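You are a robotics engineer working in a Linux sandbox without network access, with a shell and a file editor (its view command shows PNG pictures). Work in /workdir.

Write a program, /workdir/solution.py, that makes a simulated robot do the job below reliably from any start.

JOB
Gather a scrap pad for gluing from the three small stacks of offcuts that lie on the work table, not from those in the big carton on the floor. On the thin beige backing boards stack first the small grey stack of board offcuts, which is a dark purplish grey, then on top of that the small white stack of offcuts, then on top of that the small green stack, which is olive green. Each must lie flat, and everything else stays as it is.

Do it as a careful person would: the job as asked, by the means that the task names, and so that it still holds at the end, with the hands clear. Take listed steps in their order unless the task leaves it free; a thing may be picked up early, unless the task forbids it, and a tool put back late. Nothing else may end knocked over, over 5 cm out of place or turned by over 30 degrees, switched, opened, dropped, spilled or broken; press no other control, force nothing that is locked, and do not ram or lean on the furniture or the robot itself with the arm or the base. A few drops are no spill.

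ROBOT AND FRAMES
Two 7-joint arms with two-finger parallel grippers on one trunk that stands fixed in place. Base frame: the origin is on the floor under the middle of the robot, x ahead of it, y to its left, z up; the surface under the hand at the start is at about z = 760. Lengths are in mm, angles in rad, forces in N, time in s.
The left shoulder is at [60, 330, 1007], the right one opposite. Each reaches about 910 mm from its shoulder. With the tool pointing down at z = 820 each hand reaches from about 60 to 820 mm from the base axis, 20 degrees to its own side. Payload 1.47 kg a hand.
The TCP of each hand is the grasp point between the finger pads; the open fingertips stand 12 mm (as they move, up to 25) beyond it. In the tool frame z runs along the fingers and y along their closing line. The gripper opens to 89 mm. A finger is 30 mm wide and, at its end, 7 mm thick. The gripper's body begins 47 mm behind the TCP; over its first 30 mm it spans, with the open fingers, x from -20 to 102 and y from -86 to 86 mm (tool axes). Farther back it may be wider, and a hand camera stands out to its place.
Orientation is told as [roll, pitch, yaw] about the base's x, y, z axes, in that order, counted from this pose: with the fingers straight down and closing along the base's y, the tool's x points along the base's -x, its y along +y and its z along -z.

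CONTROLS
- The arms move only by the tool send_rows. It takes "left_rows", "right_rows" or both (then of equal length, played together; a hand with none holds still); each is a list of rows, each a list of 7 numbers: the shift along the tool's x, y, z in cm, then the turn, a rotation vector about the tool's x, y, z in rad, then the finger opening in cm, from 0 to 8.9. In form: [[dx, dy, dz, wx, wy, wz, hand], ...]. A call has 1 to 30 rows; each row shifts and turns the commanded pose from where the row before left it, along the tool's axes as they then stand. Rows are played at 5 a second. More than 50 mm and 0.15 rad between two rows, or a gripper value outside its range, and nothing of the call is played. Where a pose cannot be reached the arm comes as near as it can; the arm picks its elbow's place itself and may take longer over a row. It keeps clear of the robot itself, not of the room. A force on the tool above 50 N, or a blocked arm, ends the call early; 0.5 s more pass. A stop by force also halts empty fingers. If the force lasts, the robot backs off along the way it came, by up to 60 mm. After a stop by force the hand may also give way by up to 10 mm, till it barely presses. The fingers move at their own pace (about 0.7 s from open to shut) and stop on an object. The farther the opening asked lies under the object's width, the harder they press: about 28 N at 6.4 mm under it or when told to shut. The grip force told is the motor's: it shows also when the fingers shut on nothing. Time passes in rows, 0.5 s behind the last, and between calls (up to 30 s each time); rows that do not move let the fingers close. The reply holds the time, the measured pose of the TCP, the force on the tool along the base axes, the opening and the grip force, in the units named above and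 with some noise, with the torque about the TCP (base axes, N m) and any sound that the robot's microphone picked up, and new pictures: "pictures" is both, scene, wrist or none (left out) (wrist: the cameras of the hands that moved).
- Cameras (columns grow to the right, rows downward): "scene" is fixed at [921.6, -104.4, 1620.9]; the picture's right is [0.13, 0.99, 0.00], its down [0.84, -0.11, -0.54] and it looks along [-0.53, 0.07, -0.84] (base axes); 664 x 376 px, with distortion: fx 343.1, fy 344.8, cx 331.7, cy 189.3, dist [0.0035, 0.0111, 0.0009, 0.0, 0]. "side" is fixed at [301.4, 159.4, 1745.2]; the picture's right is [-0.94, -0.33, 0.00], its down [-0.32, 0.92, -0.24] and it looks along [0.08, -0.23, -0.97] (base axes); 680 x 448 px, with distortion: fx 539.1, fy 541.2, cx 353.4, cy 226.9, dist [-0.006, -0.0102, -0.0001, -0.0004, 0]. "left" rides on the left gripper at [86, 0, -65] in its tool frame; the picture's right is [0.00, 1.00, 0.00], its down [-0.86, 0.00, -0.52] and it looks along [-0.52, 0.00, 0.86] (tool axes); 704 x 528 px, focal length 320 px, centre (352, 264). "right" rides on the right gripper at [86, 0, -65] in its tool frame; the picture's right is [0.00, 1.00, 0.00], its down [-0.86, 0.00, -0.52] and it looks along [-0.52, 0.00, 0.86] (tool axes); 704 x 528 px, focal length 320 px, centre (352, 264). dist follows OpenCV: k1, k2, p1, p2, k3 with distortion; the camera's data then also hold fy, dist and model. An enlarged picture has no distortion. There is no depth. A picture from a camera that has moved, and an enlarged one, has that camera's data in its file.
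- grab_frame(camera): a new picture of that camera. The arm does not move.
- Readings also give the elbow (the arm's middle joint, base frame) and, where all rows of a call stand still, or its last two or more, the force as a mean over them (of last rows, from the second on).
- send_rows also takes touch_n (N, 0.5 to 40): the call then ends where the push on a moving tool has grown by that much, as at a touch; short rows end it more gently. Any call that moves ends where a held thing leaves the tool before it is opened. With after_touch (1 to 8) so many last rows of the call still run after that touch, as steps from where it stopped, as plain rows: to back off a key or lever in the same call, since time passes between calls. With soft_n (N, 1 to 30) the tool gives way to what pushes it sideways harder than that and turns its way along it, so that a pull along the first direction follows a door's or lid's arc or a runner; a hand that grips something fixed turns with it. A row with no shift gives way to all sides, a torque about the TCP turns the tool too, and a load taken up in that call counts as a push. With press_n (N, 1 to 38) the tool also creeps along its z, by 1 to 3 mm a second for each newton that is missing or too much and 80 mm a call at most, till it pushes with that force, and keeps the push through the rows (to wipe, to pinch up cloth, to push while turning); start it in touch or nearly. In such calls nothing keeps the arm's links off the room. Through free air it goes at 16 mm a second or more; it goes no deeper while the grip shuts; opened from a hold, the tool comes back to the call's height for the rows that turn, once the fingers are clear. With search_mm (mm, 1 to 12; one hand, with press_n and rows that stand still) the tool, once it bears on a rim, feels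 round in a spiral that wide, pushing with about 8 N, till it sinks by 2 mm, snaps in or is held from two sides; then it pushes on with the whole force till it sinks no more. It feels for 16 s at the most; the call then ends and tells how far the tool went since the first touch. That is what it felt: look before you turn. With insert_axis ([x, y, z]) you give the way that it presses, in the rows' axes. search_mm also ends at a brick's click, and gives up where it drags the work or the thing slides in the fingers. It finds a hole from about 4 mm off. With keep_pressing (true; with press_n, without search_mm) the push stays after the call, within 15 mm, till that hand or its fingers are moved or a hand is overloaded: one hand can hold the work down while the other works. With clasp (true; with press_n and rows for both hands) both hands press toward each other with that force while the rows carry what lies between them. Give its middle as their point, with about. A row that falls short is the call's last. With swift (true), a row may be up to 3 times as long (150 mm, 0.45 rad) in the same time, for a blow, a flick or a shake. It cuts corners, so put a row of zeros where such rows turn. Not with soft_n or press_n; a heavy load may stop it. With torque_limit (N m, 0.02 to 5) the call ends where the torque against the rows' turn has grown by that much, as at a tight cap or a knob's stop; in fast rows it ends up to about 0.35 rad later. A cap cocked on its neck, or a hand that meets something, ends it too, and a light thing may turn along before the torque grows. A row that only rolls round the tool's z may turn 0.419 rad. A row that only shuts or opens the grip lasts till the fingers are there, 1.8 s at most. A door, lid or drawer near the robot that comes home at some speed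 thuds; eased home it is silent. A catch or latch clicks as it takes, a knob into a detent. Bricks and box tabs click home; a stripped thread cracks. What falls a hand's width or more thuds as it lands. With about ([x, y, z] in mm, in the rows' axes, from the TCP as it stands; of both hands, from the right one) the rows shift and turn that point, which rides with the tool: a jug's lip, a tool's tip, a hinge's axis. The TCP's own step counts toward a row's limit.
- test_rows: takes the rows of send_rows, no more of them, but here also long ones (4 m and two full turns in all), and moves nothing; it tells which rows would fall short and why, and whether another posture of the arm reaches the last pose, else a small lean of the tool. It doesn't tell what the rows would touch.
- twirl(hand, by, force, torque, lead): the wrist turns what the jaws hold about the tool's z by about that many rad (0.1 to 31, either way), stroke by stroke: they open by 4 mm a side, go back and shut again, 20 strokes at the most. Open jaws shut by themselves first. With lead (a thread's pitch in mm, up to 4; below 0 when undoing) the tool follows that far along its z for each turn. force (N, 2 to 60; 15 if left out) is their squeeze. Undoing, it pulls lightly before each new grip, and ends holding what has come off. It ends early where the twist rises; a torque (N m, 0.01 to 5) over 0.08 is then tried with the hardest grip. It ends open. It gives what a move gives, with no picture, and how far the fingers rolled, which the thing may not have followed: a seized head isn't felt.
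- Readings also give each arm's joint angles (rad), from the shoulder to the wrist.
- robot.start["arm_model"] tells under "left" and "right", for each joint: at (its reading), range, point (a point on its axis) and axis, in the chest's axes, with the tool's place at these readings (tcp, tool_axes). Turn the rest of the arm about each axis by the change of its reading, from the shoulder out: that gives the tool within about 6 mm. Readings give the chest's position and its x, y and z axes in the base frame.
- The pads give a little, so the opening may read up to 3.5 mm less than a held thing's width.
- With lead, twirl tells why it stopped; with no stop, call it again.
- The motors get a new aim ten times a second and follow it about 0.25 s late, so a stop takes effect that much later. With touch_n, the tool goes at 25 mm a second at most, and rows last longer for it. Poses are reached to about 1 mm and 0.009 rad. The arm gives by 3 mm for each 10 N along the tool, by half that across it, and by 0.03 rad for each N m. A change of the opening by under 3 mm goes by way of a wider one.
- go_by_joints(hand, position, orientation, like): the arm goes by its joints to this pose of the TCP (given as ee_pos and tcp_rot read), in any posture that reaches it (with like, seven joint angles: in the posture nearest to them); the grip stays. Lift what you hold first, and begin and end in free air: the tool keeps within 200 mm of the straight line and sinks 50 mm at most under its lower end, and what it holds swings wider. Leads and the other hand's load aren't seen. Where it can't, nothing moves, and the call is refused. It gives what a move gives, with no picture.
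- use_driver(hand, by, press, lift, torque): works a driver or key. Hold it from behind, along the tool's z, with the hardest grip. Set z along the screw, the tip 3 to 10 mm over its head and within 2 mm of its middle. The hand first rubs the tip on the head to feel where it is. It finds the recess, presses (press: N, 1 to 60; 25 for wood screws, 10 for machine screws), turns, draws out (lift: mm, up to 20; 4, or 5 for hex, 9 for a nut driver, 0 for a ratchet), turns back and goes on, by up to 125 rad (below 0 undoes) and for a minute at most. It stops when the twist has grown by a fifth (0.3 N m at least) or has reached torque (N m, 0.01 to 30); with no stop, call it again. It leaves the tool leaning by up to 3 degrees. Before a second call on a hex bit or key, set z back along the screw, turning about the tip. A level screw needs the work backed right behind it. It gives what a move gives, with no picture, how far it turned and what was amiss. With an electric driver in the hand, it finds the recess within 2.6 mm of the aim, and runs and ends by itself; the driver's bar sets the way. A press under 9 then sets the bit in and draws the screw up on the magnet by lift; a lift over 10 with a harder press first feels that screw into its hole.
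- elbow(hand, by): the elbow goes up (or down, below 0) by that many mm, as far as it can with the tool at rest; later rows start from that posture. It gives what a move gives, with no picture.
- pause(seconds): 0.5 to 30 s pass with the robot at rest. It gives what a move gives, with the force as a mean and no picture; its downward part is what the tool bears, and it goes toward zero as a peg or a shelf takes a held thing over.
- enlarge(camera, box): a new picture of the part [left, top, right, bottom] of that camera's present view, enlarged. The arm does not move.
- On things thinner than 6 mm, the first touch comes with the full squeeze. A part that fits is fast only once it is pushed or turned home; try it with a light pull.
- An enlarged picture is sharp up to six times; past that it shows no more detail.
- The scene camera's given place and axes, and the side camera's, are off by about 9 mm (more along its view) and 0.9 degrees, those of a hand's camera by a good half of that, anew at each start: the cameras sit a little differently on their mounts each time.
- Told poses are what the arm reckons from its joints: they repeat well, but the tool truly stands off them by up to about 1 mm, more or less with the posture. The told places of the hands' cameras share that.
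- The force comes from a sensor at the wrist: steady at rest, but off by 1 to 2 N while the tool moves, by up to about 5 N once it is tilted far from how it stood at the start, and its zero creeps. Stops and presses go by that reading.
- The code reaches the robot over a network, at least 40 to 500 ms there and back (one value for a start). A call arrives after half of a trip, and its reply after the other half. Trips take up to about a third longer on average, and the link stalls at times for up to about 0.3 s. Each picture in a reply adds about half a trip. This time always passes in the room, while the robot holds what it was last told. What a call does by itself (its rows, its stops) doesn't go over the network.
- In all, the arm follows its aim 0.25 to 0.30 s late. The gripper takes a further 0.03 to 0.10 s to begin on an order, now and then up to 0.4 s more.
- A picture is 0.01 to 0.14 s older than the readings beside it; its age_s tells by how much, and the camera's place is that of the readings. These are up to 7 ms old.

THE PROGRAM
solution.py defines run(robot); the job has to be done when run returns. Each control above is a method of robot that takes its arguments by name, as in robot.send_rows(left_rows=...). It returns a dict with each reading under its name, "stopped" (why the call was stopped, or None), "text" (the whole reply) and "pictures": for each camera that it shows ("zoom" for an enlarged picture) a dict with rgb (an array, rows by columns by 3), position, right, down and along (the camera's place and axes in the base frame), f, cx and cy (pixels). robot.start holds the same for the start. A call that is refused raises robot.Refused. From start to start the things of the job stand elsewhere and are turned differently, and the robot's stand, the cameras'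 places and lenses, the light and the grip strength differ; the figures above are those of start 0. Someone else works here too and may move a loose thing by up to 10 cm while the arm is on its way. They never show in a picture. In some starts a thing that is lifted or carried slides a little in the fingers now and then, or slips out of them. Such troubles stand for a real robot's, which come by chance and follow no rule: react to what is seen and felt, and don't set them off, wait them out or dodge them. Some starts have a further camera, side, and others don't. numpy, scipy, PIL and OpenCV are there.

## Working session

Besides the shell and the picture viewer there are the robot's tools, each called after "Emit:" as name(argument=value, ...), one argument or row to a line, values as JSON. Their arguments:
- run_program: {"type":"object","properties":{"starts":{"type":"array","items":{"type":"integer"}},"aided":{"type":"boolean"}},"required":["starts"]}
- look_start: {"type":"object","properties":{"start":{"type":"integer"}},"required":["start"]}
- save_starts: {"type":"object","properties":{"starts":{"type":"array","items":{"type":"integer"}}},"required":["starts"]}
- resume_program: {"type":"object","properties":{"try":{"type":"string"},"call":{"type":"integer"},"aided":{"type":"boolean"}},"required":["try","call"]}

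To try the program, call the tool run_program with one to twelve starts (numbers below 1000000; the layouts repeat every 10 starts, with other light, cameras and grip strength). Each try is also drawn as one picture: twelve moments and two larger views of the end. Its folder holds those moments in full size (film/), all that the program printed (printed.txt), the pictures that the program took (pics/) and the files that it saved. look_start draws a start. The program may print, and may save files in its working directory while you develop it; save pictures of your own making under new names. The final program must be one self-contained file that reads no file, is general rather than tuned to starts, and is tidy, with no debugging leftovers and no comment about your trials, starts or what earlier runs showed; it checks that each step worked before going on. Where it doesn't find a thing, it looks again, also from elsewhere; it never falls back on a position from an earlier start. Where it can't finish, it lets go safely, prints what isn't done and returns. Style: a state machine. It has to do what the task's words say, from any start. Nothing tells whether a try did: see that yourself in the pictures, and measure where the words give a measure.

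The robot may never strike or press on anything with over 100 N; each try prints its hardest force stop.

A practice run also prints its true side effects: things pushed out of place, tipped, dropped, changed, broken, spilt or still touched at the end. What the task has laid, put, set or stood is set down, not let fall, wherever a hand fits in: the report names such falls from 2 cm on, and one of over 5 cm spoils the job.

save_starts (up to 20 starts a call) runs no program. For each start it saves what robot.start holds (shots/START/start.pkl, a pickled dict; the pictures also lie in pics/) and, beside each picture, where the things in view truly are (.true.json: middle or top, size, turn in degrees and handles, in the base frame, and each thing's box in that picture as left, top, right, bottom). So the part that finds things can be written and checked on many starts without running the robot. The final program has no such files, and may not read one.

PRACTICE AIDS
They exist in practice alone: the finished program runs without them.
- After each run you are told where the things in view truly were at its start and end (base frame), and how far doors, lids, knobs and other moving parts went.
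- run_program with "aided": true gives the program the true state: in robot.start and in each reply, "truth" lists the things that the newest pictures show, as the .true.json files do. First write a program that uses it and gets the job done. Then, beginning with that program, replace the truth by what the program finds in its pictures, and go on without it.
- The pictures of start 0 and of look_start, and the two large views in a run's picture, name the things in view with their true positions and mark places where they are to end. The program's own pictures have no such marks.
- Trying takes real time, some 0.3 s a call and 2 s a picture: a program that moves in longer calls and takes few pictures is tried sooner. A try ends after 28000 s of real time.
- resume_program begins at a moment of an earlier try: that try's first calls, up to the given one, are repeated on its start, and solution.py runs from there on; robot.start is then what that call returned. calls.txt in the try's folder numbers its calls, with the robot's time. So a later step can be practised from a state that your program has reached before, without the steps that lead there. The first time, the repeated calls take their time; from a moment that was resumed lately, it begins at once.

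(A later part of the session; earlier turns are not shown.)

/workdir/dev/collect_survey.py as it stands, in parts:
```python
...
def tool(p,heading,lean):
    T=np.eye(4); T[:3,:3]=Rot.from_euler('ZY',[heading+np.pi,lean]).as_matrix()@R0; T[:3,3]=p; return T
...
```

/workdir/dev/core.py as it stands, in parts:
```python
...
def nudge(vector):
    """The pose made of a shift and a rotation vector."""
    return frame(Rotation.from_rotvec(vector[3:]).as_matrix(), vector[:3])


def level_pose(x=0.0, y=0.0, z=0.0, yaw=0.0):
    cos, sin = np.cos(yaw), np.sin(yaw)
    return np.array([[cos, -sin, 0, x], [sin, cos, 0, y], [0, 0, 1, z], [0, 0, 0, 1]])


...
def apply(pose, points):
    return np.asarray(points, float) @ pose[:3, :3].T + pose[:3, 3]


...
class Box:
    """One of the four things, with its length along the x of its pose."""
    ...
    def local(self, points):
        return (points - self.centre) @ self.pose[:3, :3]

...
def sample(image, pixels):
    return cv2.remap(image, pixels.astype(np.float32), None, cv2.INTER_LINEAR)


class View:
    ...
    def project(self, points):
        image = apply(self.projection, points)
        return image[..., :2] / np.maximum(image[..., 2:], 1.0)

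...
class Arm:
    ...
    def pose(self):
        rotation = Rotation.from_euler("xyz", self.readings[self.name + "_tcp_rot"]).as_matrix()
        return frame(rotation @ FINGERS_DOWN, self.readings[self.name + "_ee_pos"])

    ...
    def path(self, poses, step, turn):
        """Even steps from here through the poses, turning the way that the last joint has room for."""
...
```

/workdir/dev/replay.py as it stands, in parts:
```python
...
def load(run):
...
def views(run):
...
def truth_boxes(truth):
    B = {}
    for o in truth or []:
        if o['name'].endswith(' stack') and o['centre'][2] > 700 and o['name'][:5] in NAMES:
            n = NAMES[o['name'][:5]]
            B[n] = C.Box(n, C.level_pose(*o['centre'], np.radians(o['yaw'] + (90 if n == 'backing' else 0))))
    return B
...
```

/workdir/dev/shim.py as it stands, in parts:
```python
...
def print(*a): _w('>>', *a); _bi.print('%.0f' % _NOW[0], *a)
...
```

View /tmp/a.png

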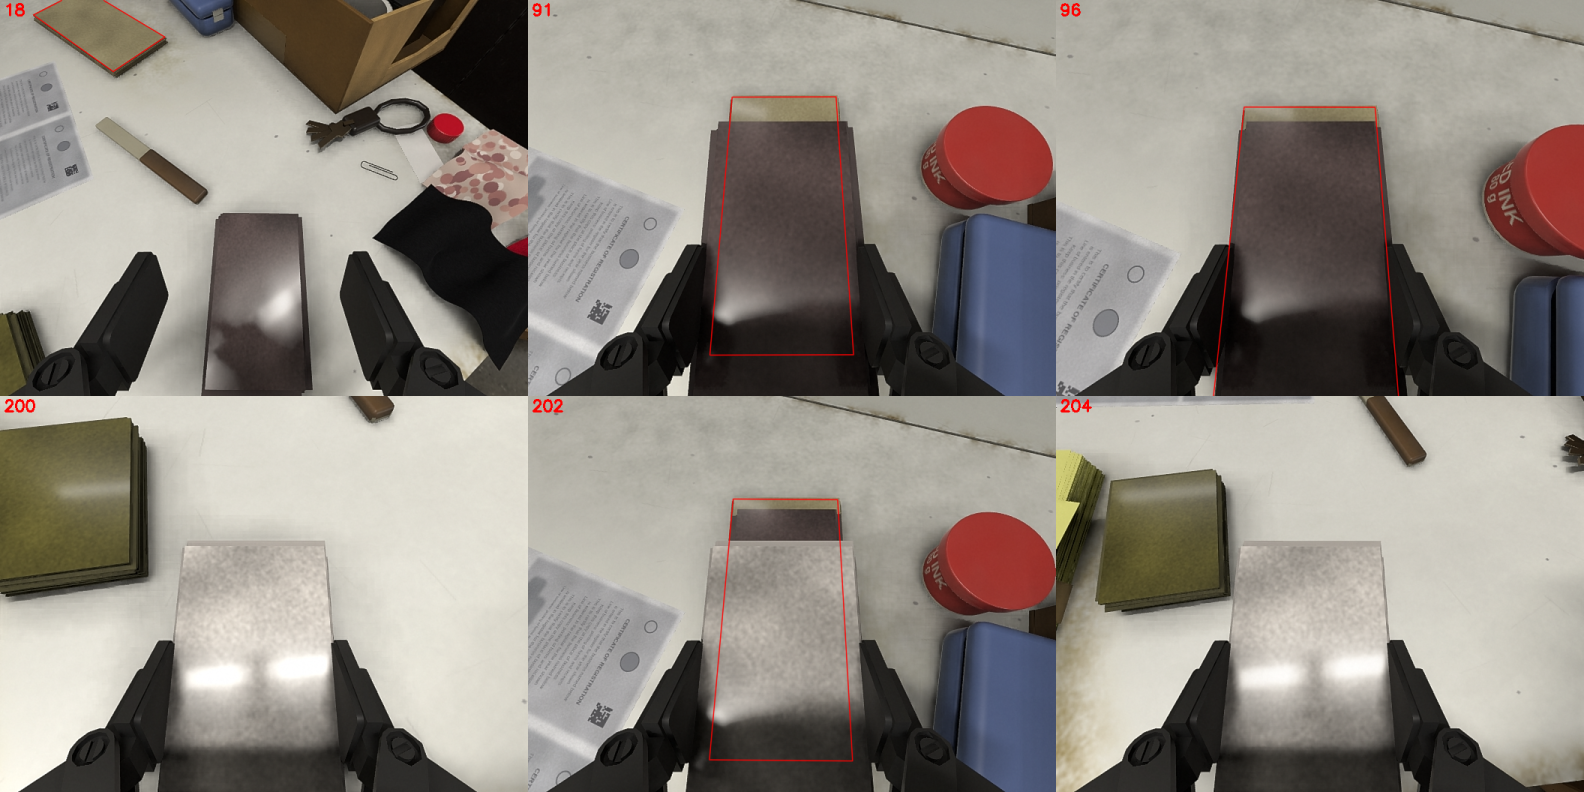

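```bash
cd /workdir; cat > dev/tex.py <<'EOF'
import sys; sys.path.insert(0,'/workdir/dev')
from replay import *
def grain(view, box, cell=0.5, margin=0):
    x,y=box.half[:2]-3
    pts=np.dstack([*np.mgrid[-x:x:cell,-y:y:cell],np.full(np.mgrid[-x:x:cell,-y:y:cell].shape[1:],box.half[2])])
    px=view.project(C.apply(box.pose,pts))
    im=C.sample(view.log,px).mean(-1); ok=C.sample(view.clear,px)
    d=cv2.GaussianBlur(im,(0,0),1.2)-cv2.GaussianBlur(im,(0,0),3.0)
    e=np.sqrt(cv2.GaussianBlur(d*d,(0,0),10))+1e-3
    return d/e*cv2.erode(ok,np.ones((13,13)))
def ncc(a,b): return (a*b).sum()/np.sqrt((a*a).sum()*(b*b).sum())
if __name__=='__main__':
  for run in sys.argv[1:]:
    V=views(run); ref=None
    ims=[]
    for i,v in V.items():
        if v.opening>82 or v.opening<60: ref=None; continue
        B=truth_boxes(v.truth); n=min(B,key=lambda n:np.linalg.norm(B[n].centre-v.tool[:3,3])+100*(n=='backing'))
        if ref is None:
            held=np.linalg.inv(v.tool)@B[n].pose
            if held[0,0]<0: held=held@C.HALF_TURN
            ref=grain(v,C.Box(n,v.tool@held)); continue
        out=[ncc(ref,grain(v,C.Box(n,v.tool@held@C.level_pose(dx)))) for dx in (-8,-3,-2,-1,-0.5,0,0.5,1,2,3,8)]
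        t=[o['tilt'] for o in v.truth if o['name'][:4]==n[:4] and o['name'].endswith('stack')]
        print(run,i,n,np.round(out,2),'true',np.round(C.Box(n,v.tool@held).local(B[n].centre),1),t)
EOF
python3 dev/tex.py 005_start30 005_start31 005_start32
```

```text
005_start30 83 grey [ 0.22 -0.01 -0.04  0.08  0.19  0.28  0.3   0.24  0.08  0.06  0.13] true [0.  0.3 0.3] [0]
005_start30 85 grey [ 0.16  0.   -0.02  0.07  0.17  0.26  0.31  0.28  0.12  0.05  0.15] true [ 0.4  0.8 -0.2] [0]
005_start30 88 grey [ 0.17 -0.02 -0.02  0.11  0.22  0.3   0.32  0.27  0.09  0.03  0.14] true [-0.2 -0.1  0.2] [0]
005_start30 108 white [ 0.04 -0.   -0.03  0.01  0.05  0.1   0.1   0.08 -0.01 -0.03 -0.04] true [ 0.5  0.1 -4.9] [3]
005_start30 110 white [ 0.02 -0.04 -0.04  0.02  0.07  0.11  0.12  0.1   0.02 -0.02 -0.07] true [ 0.7 -0.  -5.1] [2]
005_start30 113 white [ 0.03 -0.03 -0.03  0.01  0.05  0.08  0.1   0.09  0.02 -0.01 -0.07] true [ 0.4 -0.3 -5.1] [2]
005_start30 135 green [0.06 0.   0.04 0.26 0.39 0.44 0.4  0.27 0.04 0.   0.03] true [ 0.1  0.5 -0.4] [0]
005_start30 137 green [ 0.06  0.    0.02  0.21  0.35  0.45  0.44  0.34  0.06 -0.03  0.01] true [-0.2 -0.5  0.2] [0]
005_start30 140 green [ 0.07  0.01  0.03  0.2   0.34  0.45  0.45  0.35  0.09 -0.01  0.03] true [-0.1  0.5 -0.1] [0]
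005_start31 28 grey [0.13 0.04 0.01 0.12 0.21 0.28 0.29 0.24 0.08 0.03 0.1 ] true [ 0.1 -0.5 -0.4] [1]
005_start31 30 grey [0.1  0.03 0.02 0.16 0.25 0.29 0.27 0.19 0.03 0.01 0.09] true [ 0.3  0.2 -0.5] [0]
005_start31 33 grey [0.12 0.04 0.01 0.08 0.16 0.23 0.26 0.23 0.08 0.01 0.12] true [ 0.5 -0.3 -0.4] [0]
005_start31 53 white [-0.04 -0.11 -0.09  0.23  0.43  0.51  0.43  0.25 -0.11 -0.16  0.14] true [0.9 0.  0.2] [0]
005_start31 55 white [-0.06 -0.09  0.02  0.38  0.49  0.46  0.3   0.09 -0.16 -0.13  0.09] true [ 0.4 -0.1  0. ] [0]
005_start31 58 white [-0.05 -0.07 -0.09  0.15  0.32  0.39  0.34  0.19 -0.11 -0.15  0.1 ] true [ 0.4 -0.2 -0.1] [0]
005_start31 86 green [0.06 0.02 0.03 0.19 0.32 0.42 0.43 0.35 0.11 0.02 0.08] true [0.2 1.  0.3] [0]
005_start31 88 green [0.06 0.02 0.07 0.29 0.41 0.48 0.43 0.31 0.06 0.03 0.1 ] true [-0.2  1.2  1. ] [0]
005_start31 91 green [0.07 0.03 0.03 0.2  0.35 0.45 0.47 0.38 0.11 0.01 0.08] true [-0.1  1.1  0.3] [0]
005_start32 91 grey [-0.   -0.11 -0.    0.44  0.61  0.62  0.45  0.22 -0.06 -0.03  0.04] true [-1.2  1.6  0. ] [1]
005_start32 93 grey [ 0.01 -0.11 -0.02  0.38  0.54  0.56  0.41  0.2  -0.05 -0.01  0.05] true [-0.6  1.5  0.3] [0]
005_start32 96 grey [-0.   -0.12 -0.    0.41  0.56  0.55  0.4   0.18 -0.06 -0.01  0.06] true [-0.4  1.1 -0.2] [0]
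005_start32 202 white [ 0.02 -0.1   0.01  0.48  0.66  0.66  0.47  0.2  -0.15 -0.13  0.03] true [ 0.1  1.6 -0.3] [0]
005_start32 204 white [-0.03 -0.07  0.13  0.7   0.93  0.96  0.77  0.46 -0.   -0.07 -0.01] true [-0.3 -0.6 -0.5] [0]
005_start32 238 white [ 0.02 -0.08 -0.1   0.27  0.55  0.72  0.7   0.48 -0.04 -0.16  0.02] true [ 0.7  2.3 -0.1] [0]
005_start32 240 white [-0.03 -0.06  0.11  0.63  0.85  0.9   0.74  0.45 -0.   -0.07 -0.03] true [ 0.7  1.2 -0.4] [0]
005_start32 273 white [ 0.03 -0.12  0.03  0.55  0.74  0.72  0.51  0.21 -0.15 -0.13  0.03] true [0.1 1.7 0.3] [1]
005_start32 275 white [-0.05 -0.05  0.03  0.52  0.82  0.97  0.91  0.65  0.09 -0.07 -0.02] true [ 0.4 -0.  -0.1] [0]
005_start32 308 white [ 0.02 -0.12  0.03  0.56  0.73  0.71  0.49  0.19 -0.16 -0.12  0.03] true [ 0.6  1.4 -0.7] [1]
005_start32 310 white [-0.04 -0.07  0.05  0.58  0.85  0.96  0.83  0.55  0.05 -0.05 -0.03] true [ 0.3 -1.1 -0.1] [0]
005_start32 349 white [ 0.03 -0.11 -0.04  0.44  0.68  0.74  0.59  0.31 -0.13 -0.14  0.03] true [ 0.3  1.2 -0.4] [0]
005_start32 351 white [-0.01 -0.04  0.06  0.57  0.84  0.96  0.86  0.59  0.06 -0.04 -0.03] true [ 0.1 -0.7 -0.3] [0]
005_start32 411 white [ 0.02 -0.13  0.08  0.61  0.75  0.68  0.43  0.13 -0.17 -0.11  0.04] true [0.4 1.3 0.1] [0]
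005_start32 413 white [-0.03 -0.04  0.05  0.56  0.84  0.96  0.86  0.59  0.06 -0.05 -0.03] true [-0.3 -0.5 -0.1] [0]
005_start32 447 white [ 0.04 -0.12  0.12  0.65  0.76  0.66  0.39  0.1  -0.17 -0.1   0.04] true [ 0.3  1.3 -0.7] [1]
005_start32 449 white [-0.02 -0.06  0.13  0.69  0.92  0.94  0.74  0.44  0.01 -0.03 -0.01] true [-0.4 -0.5 -0.6] [0]
```

View /workdir/runs/005_start32/film.png

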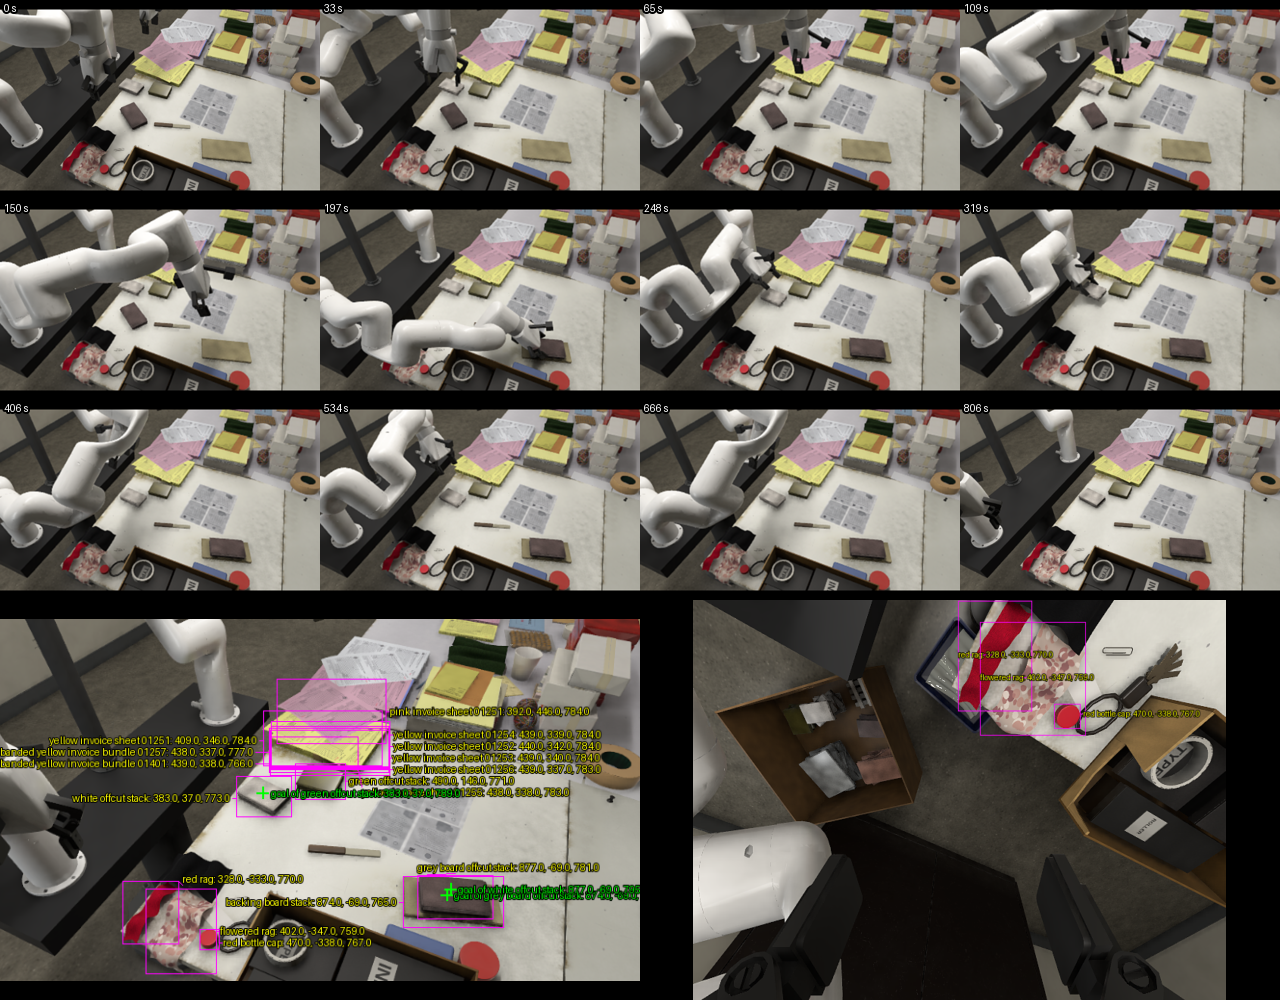

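```bash
cd /workdir; cat > dev/tex2.py <<'EOF'
import sys,time,itertools; sys.path.insert(0,'/workdir/dev')
from replay import *
def fine(view,s1,s2,s3):
    g=view.log.mean(-1); d=cv2.GaussianBlur(g,(0,0),s1)-cv2.GaussianBlur(g,(0,0),s2)
    return (d/np.sqrt(cv2.GaussianBlur(d*d,(0,0),s3)+1e-6)*view.clear).astype(np.float32)
def top(view,im,box,margin,cell=0.5):
    x,y=box.half[0]-2+margin,box.half[1]-2
    H=view.projection@box.pose@np.array([[0,cell,-x],[cell,0,-y],[0,0,box.half[2]],[0,0,1]])
    return cv2.warpPerspective(im,H,(round(2*y/cell),round(2*x/cell)),flags=cv2.INTER_LINEAR|cv2.WARP_INVERSE_MAP)
for P in [(1.2,3,3),(1.5,4,4),(1.0,2.0,3),(2,5,4)]:
  print(P)
  for run in sys.argv[1:]:
    V=views(run); ref=None; k=0
    for i,v in V.items():
        if v.opening>82 or v.opening<60 or i>206: ref=None; continue
        B=truth_boxes(v.truth); n=min(B,key=lambda n:np.linalg.norm(B[n].centre-v.tool[:3,3])+100*(n=='backing'))
        im=fine(v,*P)
        if ref is None:
            held=np.linalg.inv(v.tool)@B[n].pose
            if held[0,0]<0: held=held@C.HALF_TURN
            ref=top(v,im,C.Box(n,v.tool@held),0); k=0; continue
        k+=1
        if k>1: continue
        t=time.time(); R=[]
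        for z,p in itertools.product(np.arange(-15,3.1,1),np.arange(-14,14.1,2)):
            sc=cv2.matchTemplate(top(v,im,C.Box(n,v.tool@held@C.nudge([0,0,z,0,np.radians(p),0])),20),ref,cv2.TM_CCORR_NORMED)[:,0]
            R+=[(s,j/2-20,z,p) for j,s in enumerate(sc)]
        R=np.array(R); b=R[R[:,0].argmax()]; far=(np.abs(R[:,1:]-b[1:])/(4,4,6)).max(1)>1
        print(' ',run[-2:],i,n,b.round(2),'second %.2f'%R[far,0].max(),'sd %.3f'%R[:,0].std(),'true',np.round(C.Box(n,v.tool@held).local(B[n].centre),1),'%.1fs'%(time.time()-t))
EOF
python3 dev/tex2.py 005_start30 005_start31 005_start32
```

```text
(1.2, 3, 3)
  30 83 grey [0.29 0.5  0.   0.  ] second 0.14 sd 0.043 true [0.  0.3 0.3] 0.6s
  30 108 white [ 0.59 -0.5  -6.   -2.  ] second 0.29 sd 0.039 true [ 0.5  0.1 -4.9] 0.5s
  30 135 green [0.35 0.   0.   0.  ] second 0.09 sd 0.022 true [ 0.1  0.5 -0.4] 0.5s
  31 28 grey [ 0.39 -0.5  -1.    0.  ] second 0.17 sd 0.031 true [ 0.1 -0.5 -0.4] 0.6s
  31 53 white [0.68 0.   0.   0.  ] second 0.30 sd 0.039 true [0.9 0.  0.2] 0.5s
  31 86 green [0.4 0.5 0.  0. ] second 0.12 sd 0.021 true [0.2 1.  0.3] 0.5s
  32 91 grey [0.57 0.   0.   0.  ] second 0.41 sd 0.046 true [-1.2  1.6  0. ] 0.6s
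  32 202 white [ 0.69 -0.5   0.    0.  ] second 0.38 sd 0.050 true [ 0.1  1.6 -0.3] 0.5s
(1.5, 4, 4)
  30 83 grey [0.3 0.5 0.  0. ] second 0.18 sd 0.056 true [0.  0.3 0.3] 0.6s
  30 108 white [ 0.55 -0.5  -6.   -2.  ] second 0.32 sd 0.047 true [ 0.5  0.1 -4.9] 0.5s
  30 135 green [0.41 0.   0.   0.  ] second 0.14 sd 0.030 true [ 0.1  0.5 -0.4] 0.5s
  31 28 grey [ 0.38 -0.5  -1.    0.  ] second 0.19 sd 0.041 true [ 0.1 -0.5 -0.4] 0.6s
  31 53 white [0.63 0.   0.   0.  ] second 0.31 sd 0.046 true [0.9 0.  0.2] 0.5s
  31 86 green [0.43 0.5  0.   0.  ] second 0.16 sd 0.030 true [0.2 1.  0.3] 0.5s
  32 91 grey [0.61 0.   0.   0.  ] second 0.46 sd 0.058 true [-1.2  1.6  0. ] 0.6s
  32 202 white [ 0.68 -0.5   0.    0.  ] second 0.41 sd 0.057 true [ 0.1  1.6 -0.3] 0.5s
(1.0, 2.0, 3)
  30 83 grey [0.25 0.5  0.   0.  ] second 0.10 sd 0.028 true [0.  0.3 0.3] 0.6s
  30 108 white [ 0.58 -0.5  -6.   -2.  ] second 0.23 sd 0.032 true [ 0.5  0.1 -4.9] 0.5s
  30 135 green [0.27 0.   0.   0.  ] second 0.06 sd 0.015 true [ 0.1  0.5 -0.4] 0.5s
  31 28 grey [ 0.36 -0.5  -1.    0.  ] second 0.13 sd 0.023 true [ 0.1 -0.5 -0.4] 0.5s
  31 53 white [0.69 0.   0.   0.  ] second 0.26 sd 0.032 true [0.9 0.  0.2] 0.5s
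  31 86 green [0.33 0.5  0.   0.  ] second 0.09 sd 0.015 true [0.2 1.  0.3] 0.5s
  32 91 grey [0.5 0.  0.  0. ] second 0.35 sd 0.035 true [-1.2  1.6  0. ] 0.5s
  32 202 white [ 0.66 -0.5   0.    0.  ] second 0.34 sd 0.043 true [ 0.1  1.6 -0.3] 0.5s
(2, 5, 4)
  30 83 grey [0.28 0.5  0.   0.  ] second 0.22 sd 0.069 true [0.  0.3 0.3] 0.5s
  30 108 white [ 0.47 -0.5  -6.   -2.  ] second 0.31 sd 0.054 true [ 0.5  0.1 -4.9] 0.5s
  30 135 green [0.42 0.   0.   0.  ] second 0.19 sd 0.040 true [ 0.1  0.5 -0.4] 0.5s
  31 28 grey [ 0.34 -0.5  -1.    0.  ] second 0.19 sd 0.052 true [ 0.1 -0.5 -0.4] 0.5s
  31 53 white [0.55 0.   0.   0.  ] second 0.31 sd 0.053 true [0.9 0.  0.2] 0.5s
  31 86 green [0.41 0.5  0.   0.  ] second 0.21 sd 0.039 true [0.2 1.  0.3] 0.5s
  32 91 grey [0.62 0.   0.   0.  ] second 0.50 sd 0.071 true [-1.2  1.6  0. ] 0.5s
  32 202 white [ 0.65 -0.5   0.    0.  ] second 0.43 sd 0.064 true [ 0.1  1.6 -0.3] 0.5s
```

```bash
cd /workdir; python3 - <<'EOF'
import sys; sys.path.insert(0,'/workdir/dev')
from replay import *
start,log,out=load('005_start30')
seen={}
for o in out.values():
    for t in o[4] or []:
        c=t.get('centre') or t.get('top')
        if c and c[2]>750 and -480<c[1]<420 and 'invoice sheet' not in t['name']: seen[t['name']]=t
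for n,t in seen.items(): print(n,{k:v for k,v in t.items() if k in('centre','top','size','yaw')})
print(start['arm_model']['right']['range'], start['arm_model']['right']['at'], start['arm_model']['right']['axis'])
print([l[2]['text'] for l in log if l[0]=='send_rows' and l[2]['stopped']][0])
EOF
```

```text
grey board offcut stack {'centre': [665.0, -176.0, 781.0], 'size': [130.0, 70.0, 22.0], 'yaw': -10.0}
backing board stack {'centre': [665.0, -176.0, 765.0], 'size': [88.0, 190.0, 10.0], 'yaw': -99.0}
white offcut stack {'centre': [665.0, -173.0, 805.0], 'size': [110.0, 70.0, 26.0], 'yaw': 171.0}
green offcut stack {'centre': [663.0, -173.0, 829.0], 'size': [80.0, 100.0, 22.0], 'yaw': -97.0}
white tape roll {'centre': [571.0, -359.0, 821.0], 'size': [78.0, 78.0, 24.0], 'yaw': -90.0}
folding stick {'centre': [578.0, -89.0, 764.0], 'size': [19.0, 163.0, 9.0], 'yaw': -72.0}
black type box lid {'centre': [596.0, -362.0, 800.0], 'size': [105.0, 140.0, 17.0], 'yaw': -89.0}
key {'centre': [499.0, -281.0, 762.0]}
blue case lid {'centre': [785.0, -264.0, 793.0]}
ink tin lid {'centre': [890.0, -242.0, 795.0], 'size': [68.0, 68.0, 10.0], 'yaw': -90.0}
black ink box lid {'centre': [771.0, -359.0, 830.0], 'size': [105.0, 190.0, 17.0], 'yaw': -89.0}
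blue plastic case {'centre': [785.0, -264.0, 772.0], 'size': [58.0, 125.0, 24.0], 'yaw': -89.0}
red ink tin {'centre': [890.0, -242.0, 778.0], 'size': [60.0, 60.0, 37.0], 'yaw': -90.0}
paper clip {'centre': [423.0, -290.0, 761.0], 'size': [41.0, 10.0, 1.0], 'yaw': -150.0}
key bunch {'centre': [468.0, -345.0, 768.0], 'size': [118.0, 55.0, 17.0], 'yaw': -108.0}
white paper slip {'centre': [416.0, -346.0, 760.0]}
black rag {'centre': [310.0, -278.0, 772.0]}
red bottle cap {'centre': [420.0, -388.0, 767.0], 'size': [34.0, 33.0, 14.0], 'yaw': -90.0}
black type box {'centre': [596.0, -362.0, 785.0], 'size': [99.0, 134.0, 42.0], 'yaw': -89.0}
black ink box {'centre': [771.0, -359.0, 800.0], 'size': [99.0, 184.0, 72.0], 'yaw': -89.0}
low open carton {'centre': [697.0, -402.0, 812.0], 'size': [205.0, 370.0, 105.0], 'yaw': -89.0}
banded yellow invoice bundle 01257 {'centre': [388.0, 287.0, 777.0], 'size': [219.0, 279.0, 11.0], 'yaw': -96.0}
banded yellow invoice bundle 01401 {'centre': [389.0, 288.0, 766.0], 'size': [219.0, 279.0, 12.0], 'yaw': -96.0}
[[-3.05433, 3.05433], [-2.02458, 2.05949], [-3.05433, 3.05433], [-0.05236, 3.15905], [-3.05433, 3.05433], [-1.65806, 3.10669], [-3.05433, 3.05433]] [1.27845, -0.51313, -1.04039, 2.15827, -0.45588, 1.29119, -2.70735] [[0.0, 0.0, 1.0], [-0.9576, 0.2882, 0.0], [-0.1415, -0.47, 0.8712], [-0.2679, 0.8654, 0.4234], [0.8716, 0.4049, -0.2762], [-0.4212, 0.9069, 0.0003], [-0.0004, 0.0001, -1.0]]
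time: 50.9
left_ee_pos: [329.5, 429.9, 1079.9]
left_tcp_rot: [-0.005, 0.001, 1.051]
left_ft_force: [-0.2, -0.1, 0.0]
left_mean force: [-0.23, -0.13, 0.08]
left_ft_torque: [0.01, -0.02, 0.0]
left_gripper_width: 88.8
left_finger_force: 0.1
left_joint angles: [0.305, -0.747, -0.433, 2.278, -0.286, 1.56, -2.112]
left_elbow: [-90.0, 400.1, 1254.0]
right_ee_pos: [621.3, -169.4, 829.0]
right_tcp_rot: [0.002, 0.344, 2.981]
right_ft_force: [0.2, 0.2, -0.4]
right_mean force: [0.71, 0.66, -0.74]
right_ft_torque: [-0.04, 0.0, 0.0]
right_gripper_width: 0.0
right_finger_force: 18.8
right_joint angles: [1.457, 1.087, -1.344, 1.96, 1.272, 0.866, -0.258]
right_elbow: [140.9, -72.2, 1133.0]
right joints allow a turn about the tool's z of: [3.316, -4.189]
chest position: [0.1, -0.0, 1007.1]
chest axes: [[1.0, 0.0, 0.0], [0.0, 1.0, 0.0], [0.0, 0.0, 1.0]]
stopped in row 13 (right hand): the held thing left the tool; the commanded pose is now the measured one
```

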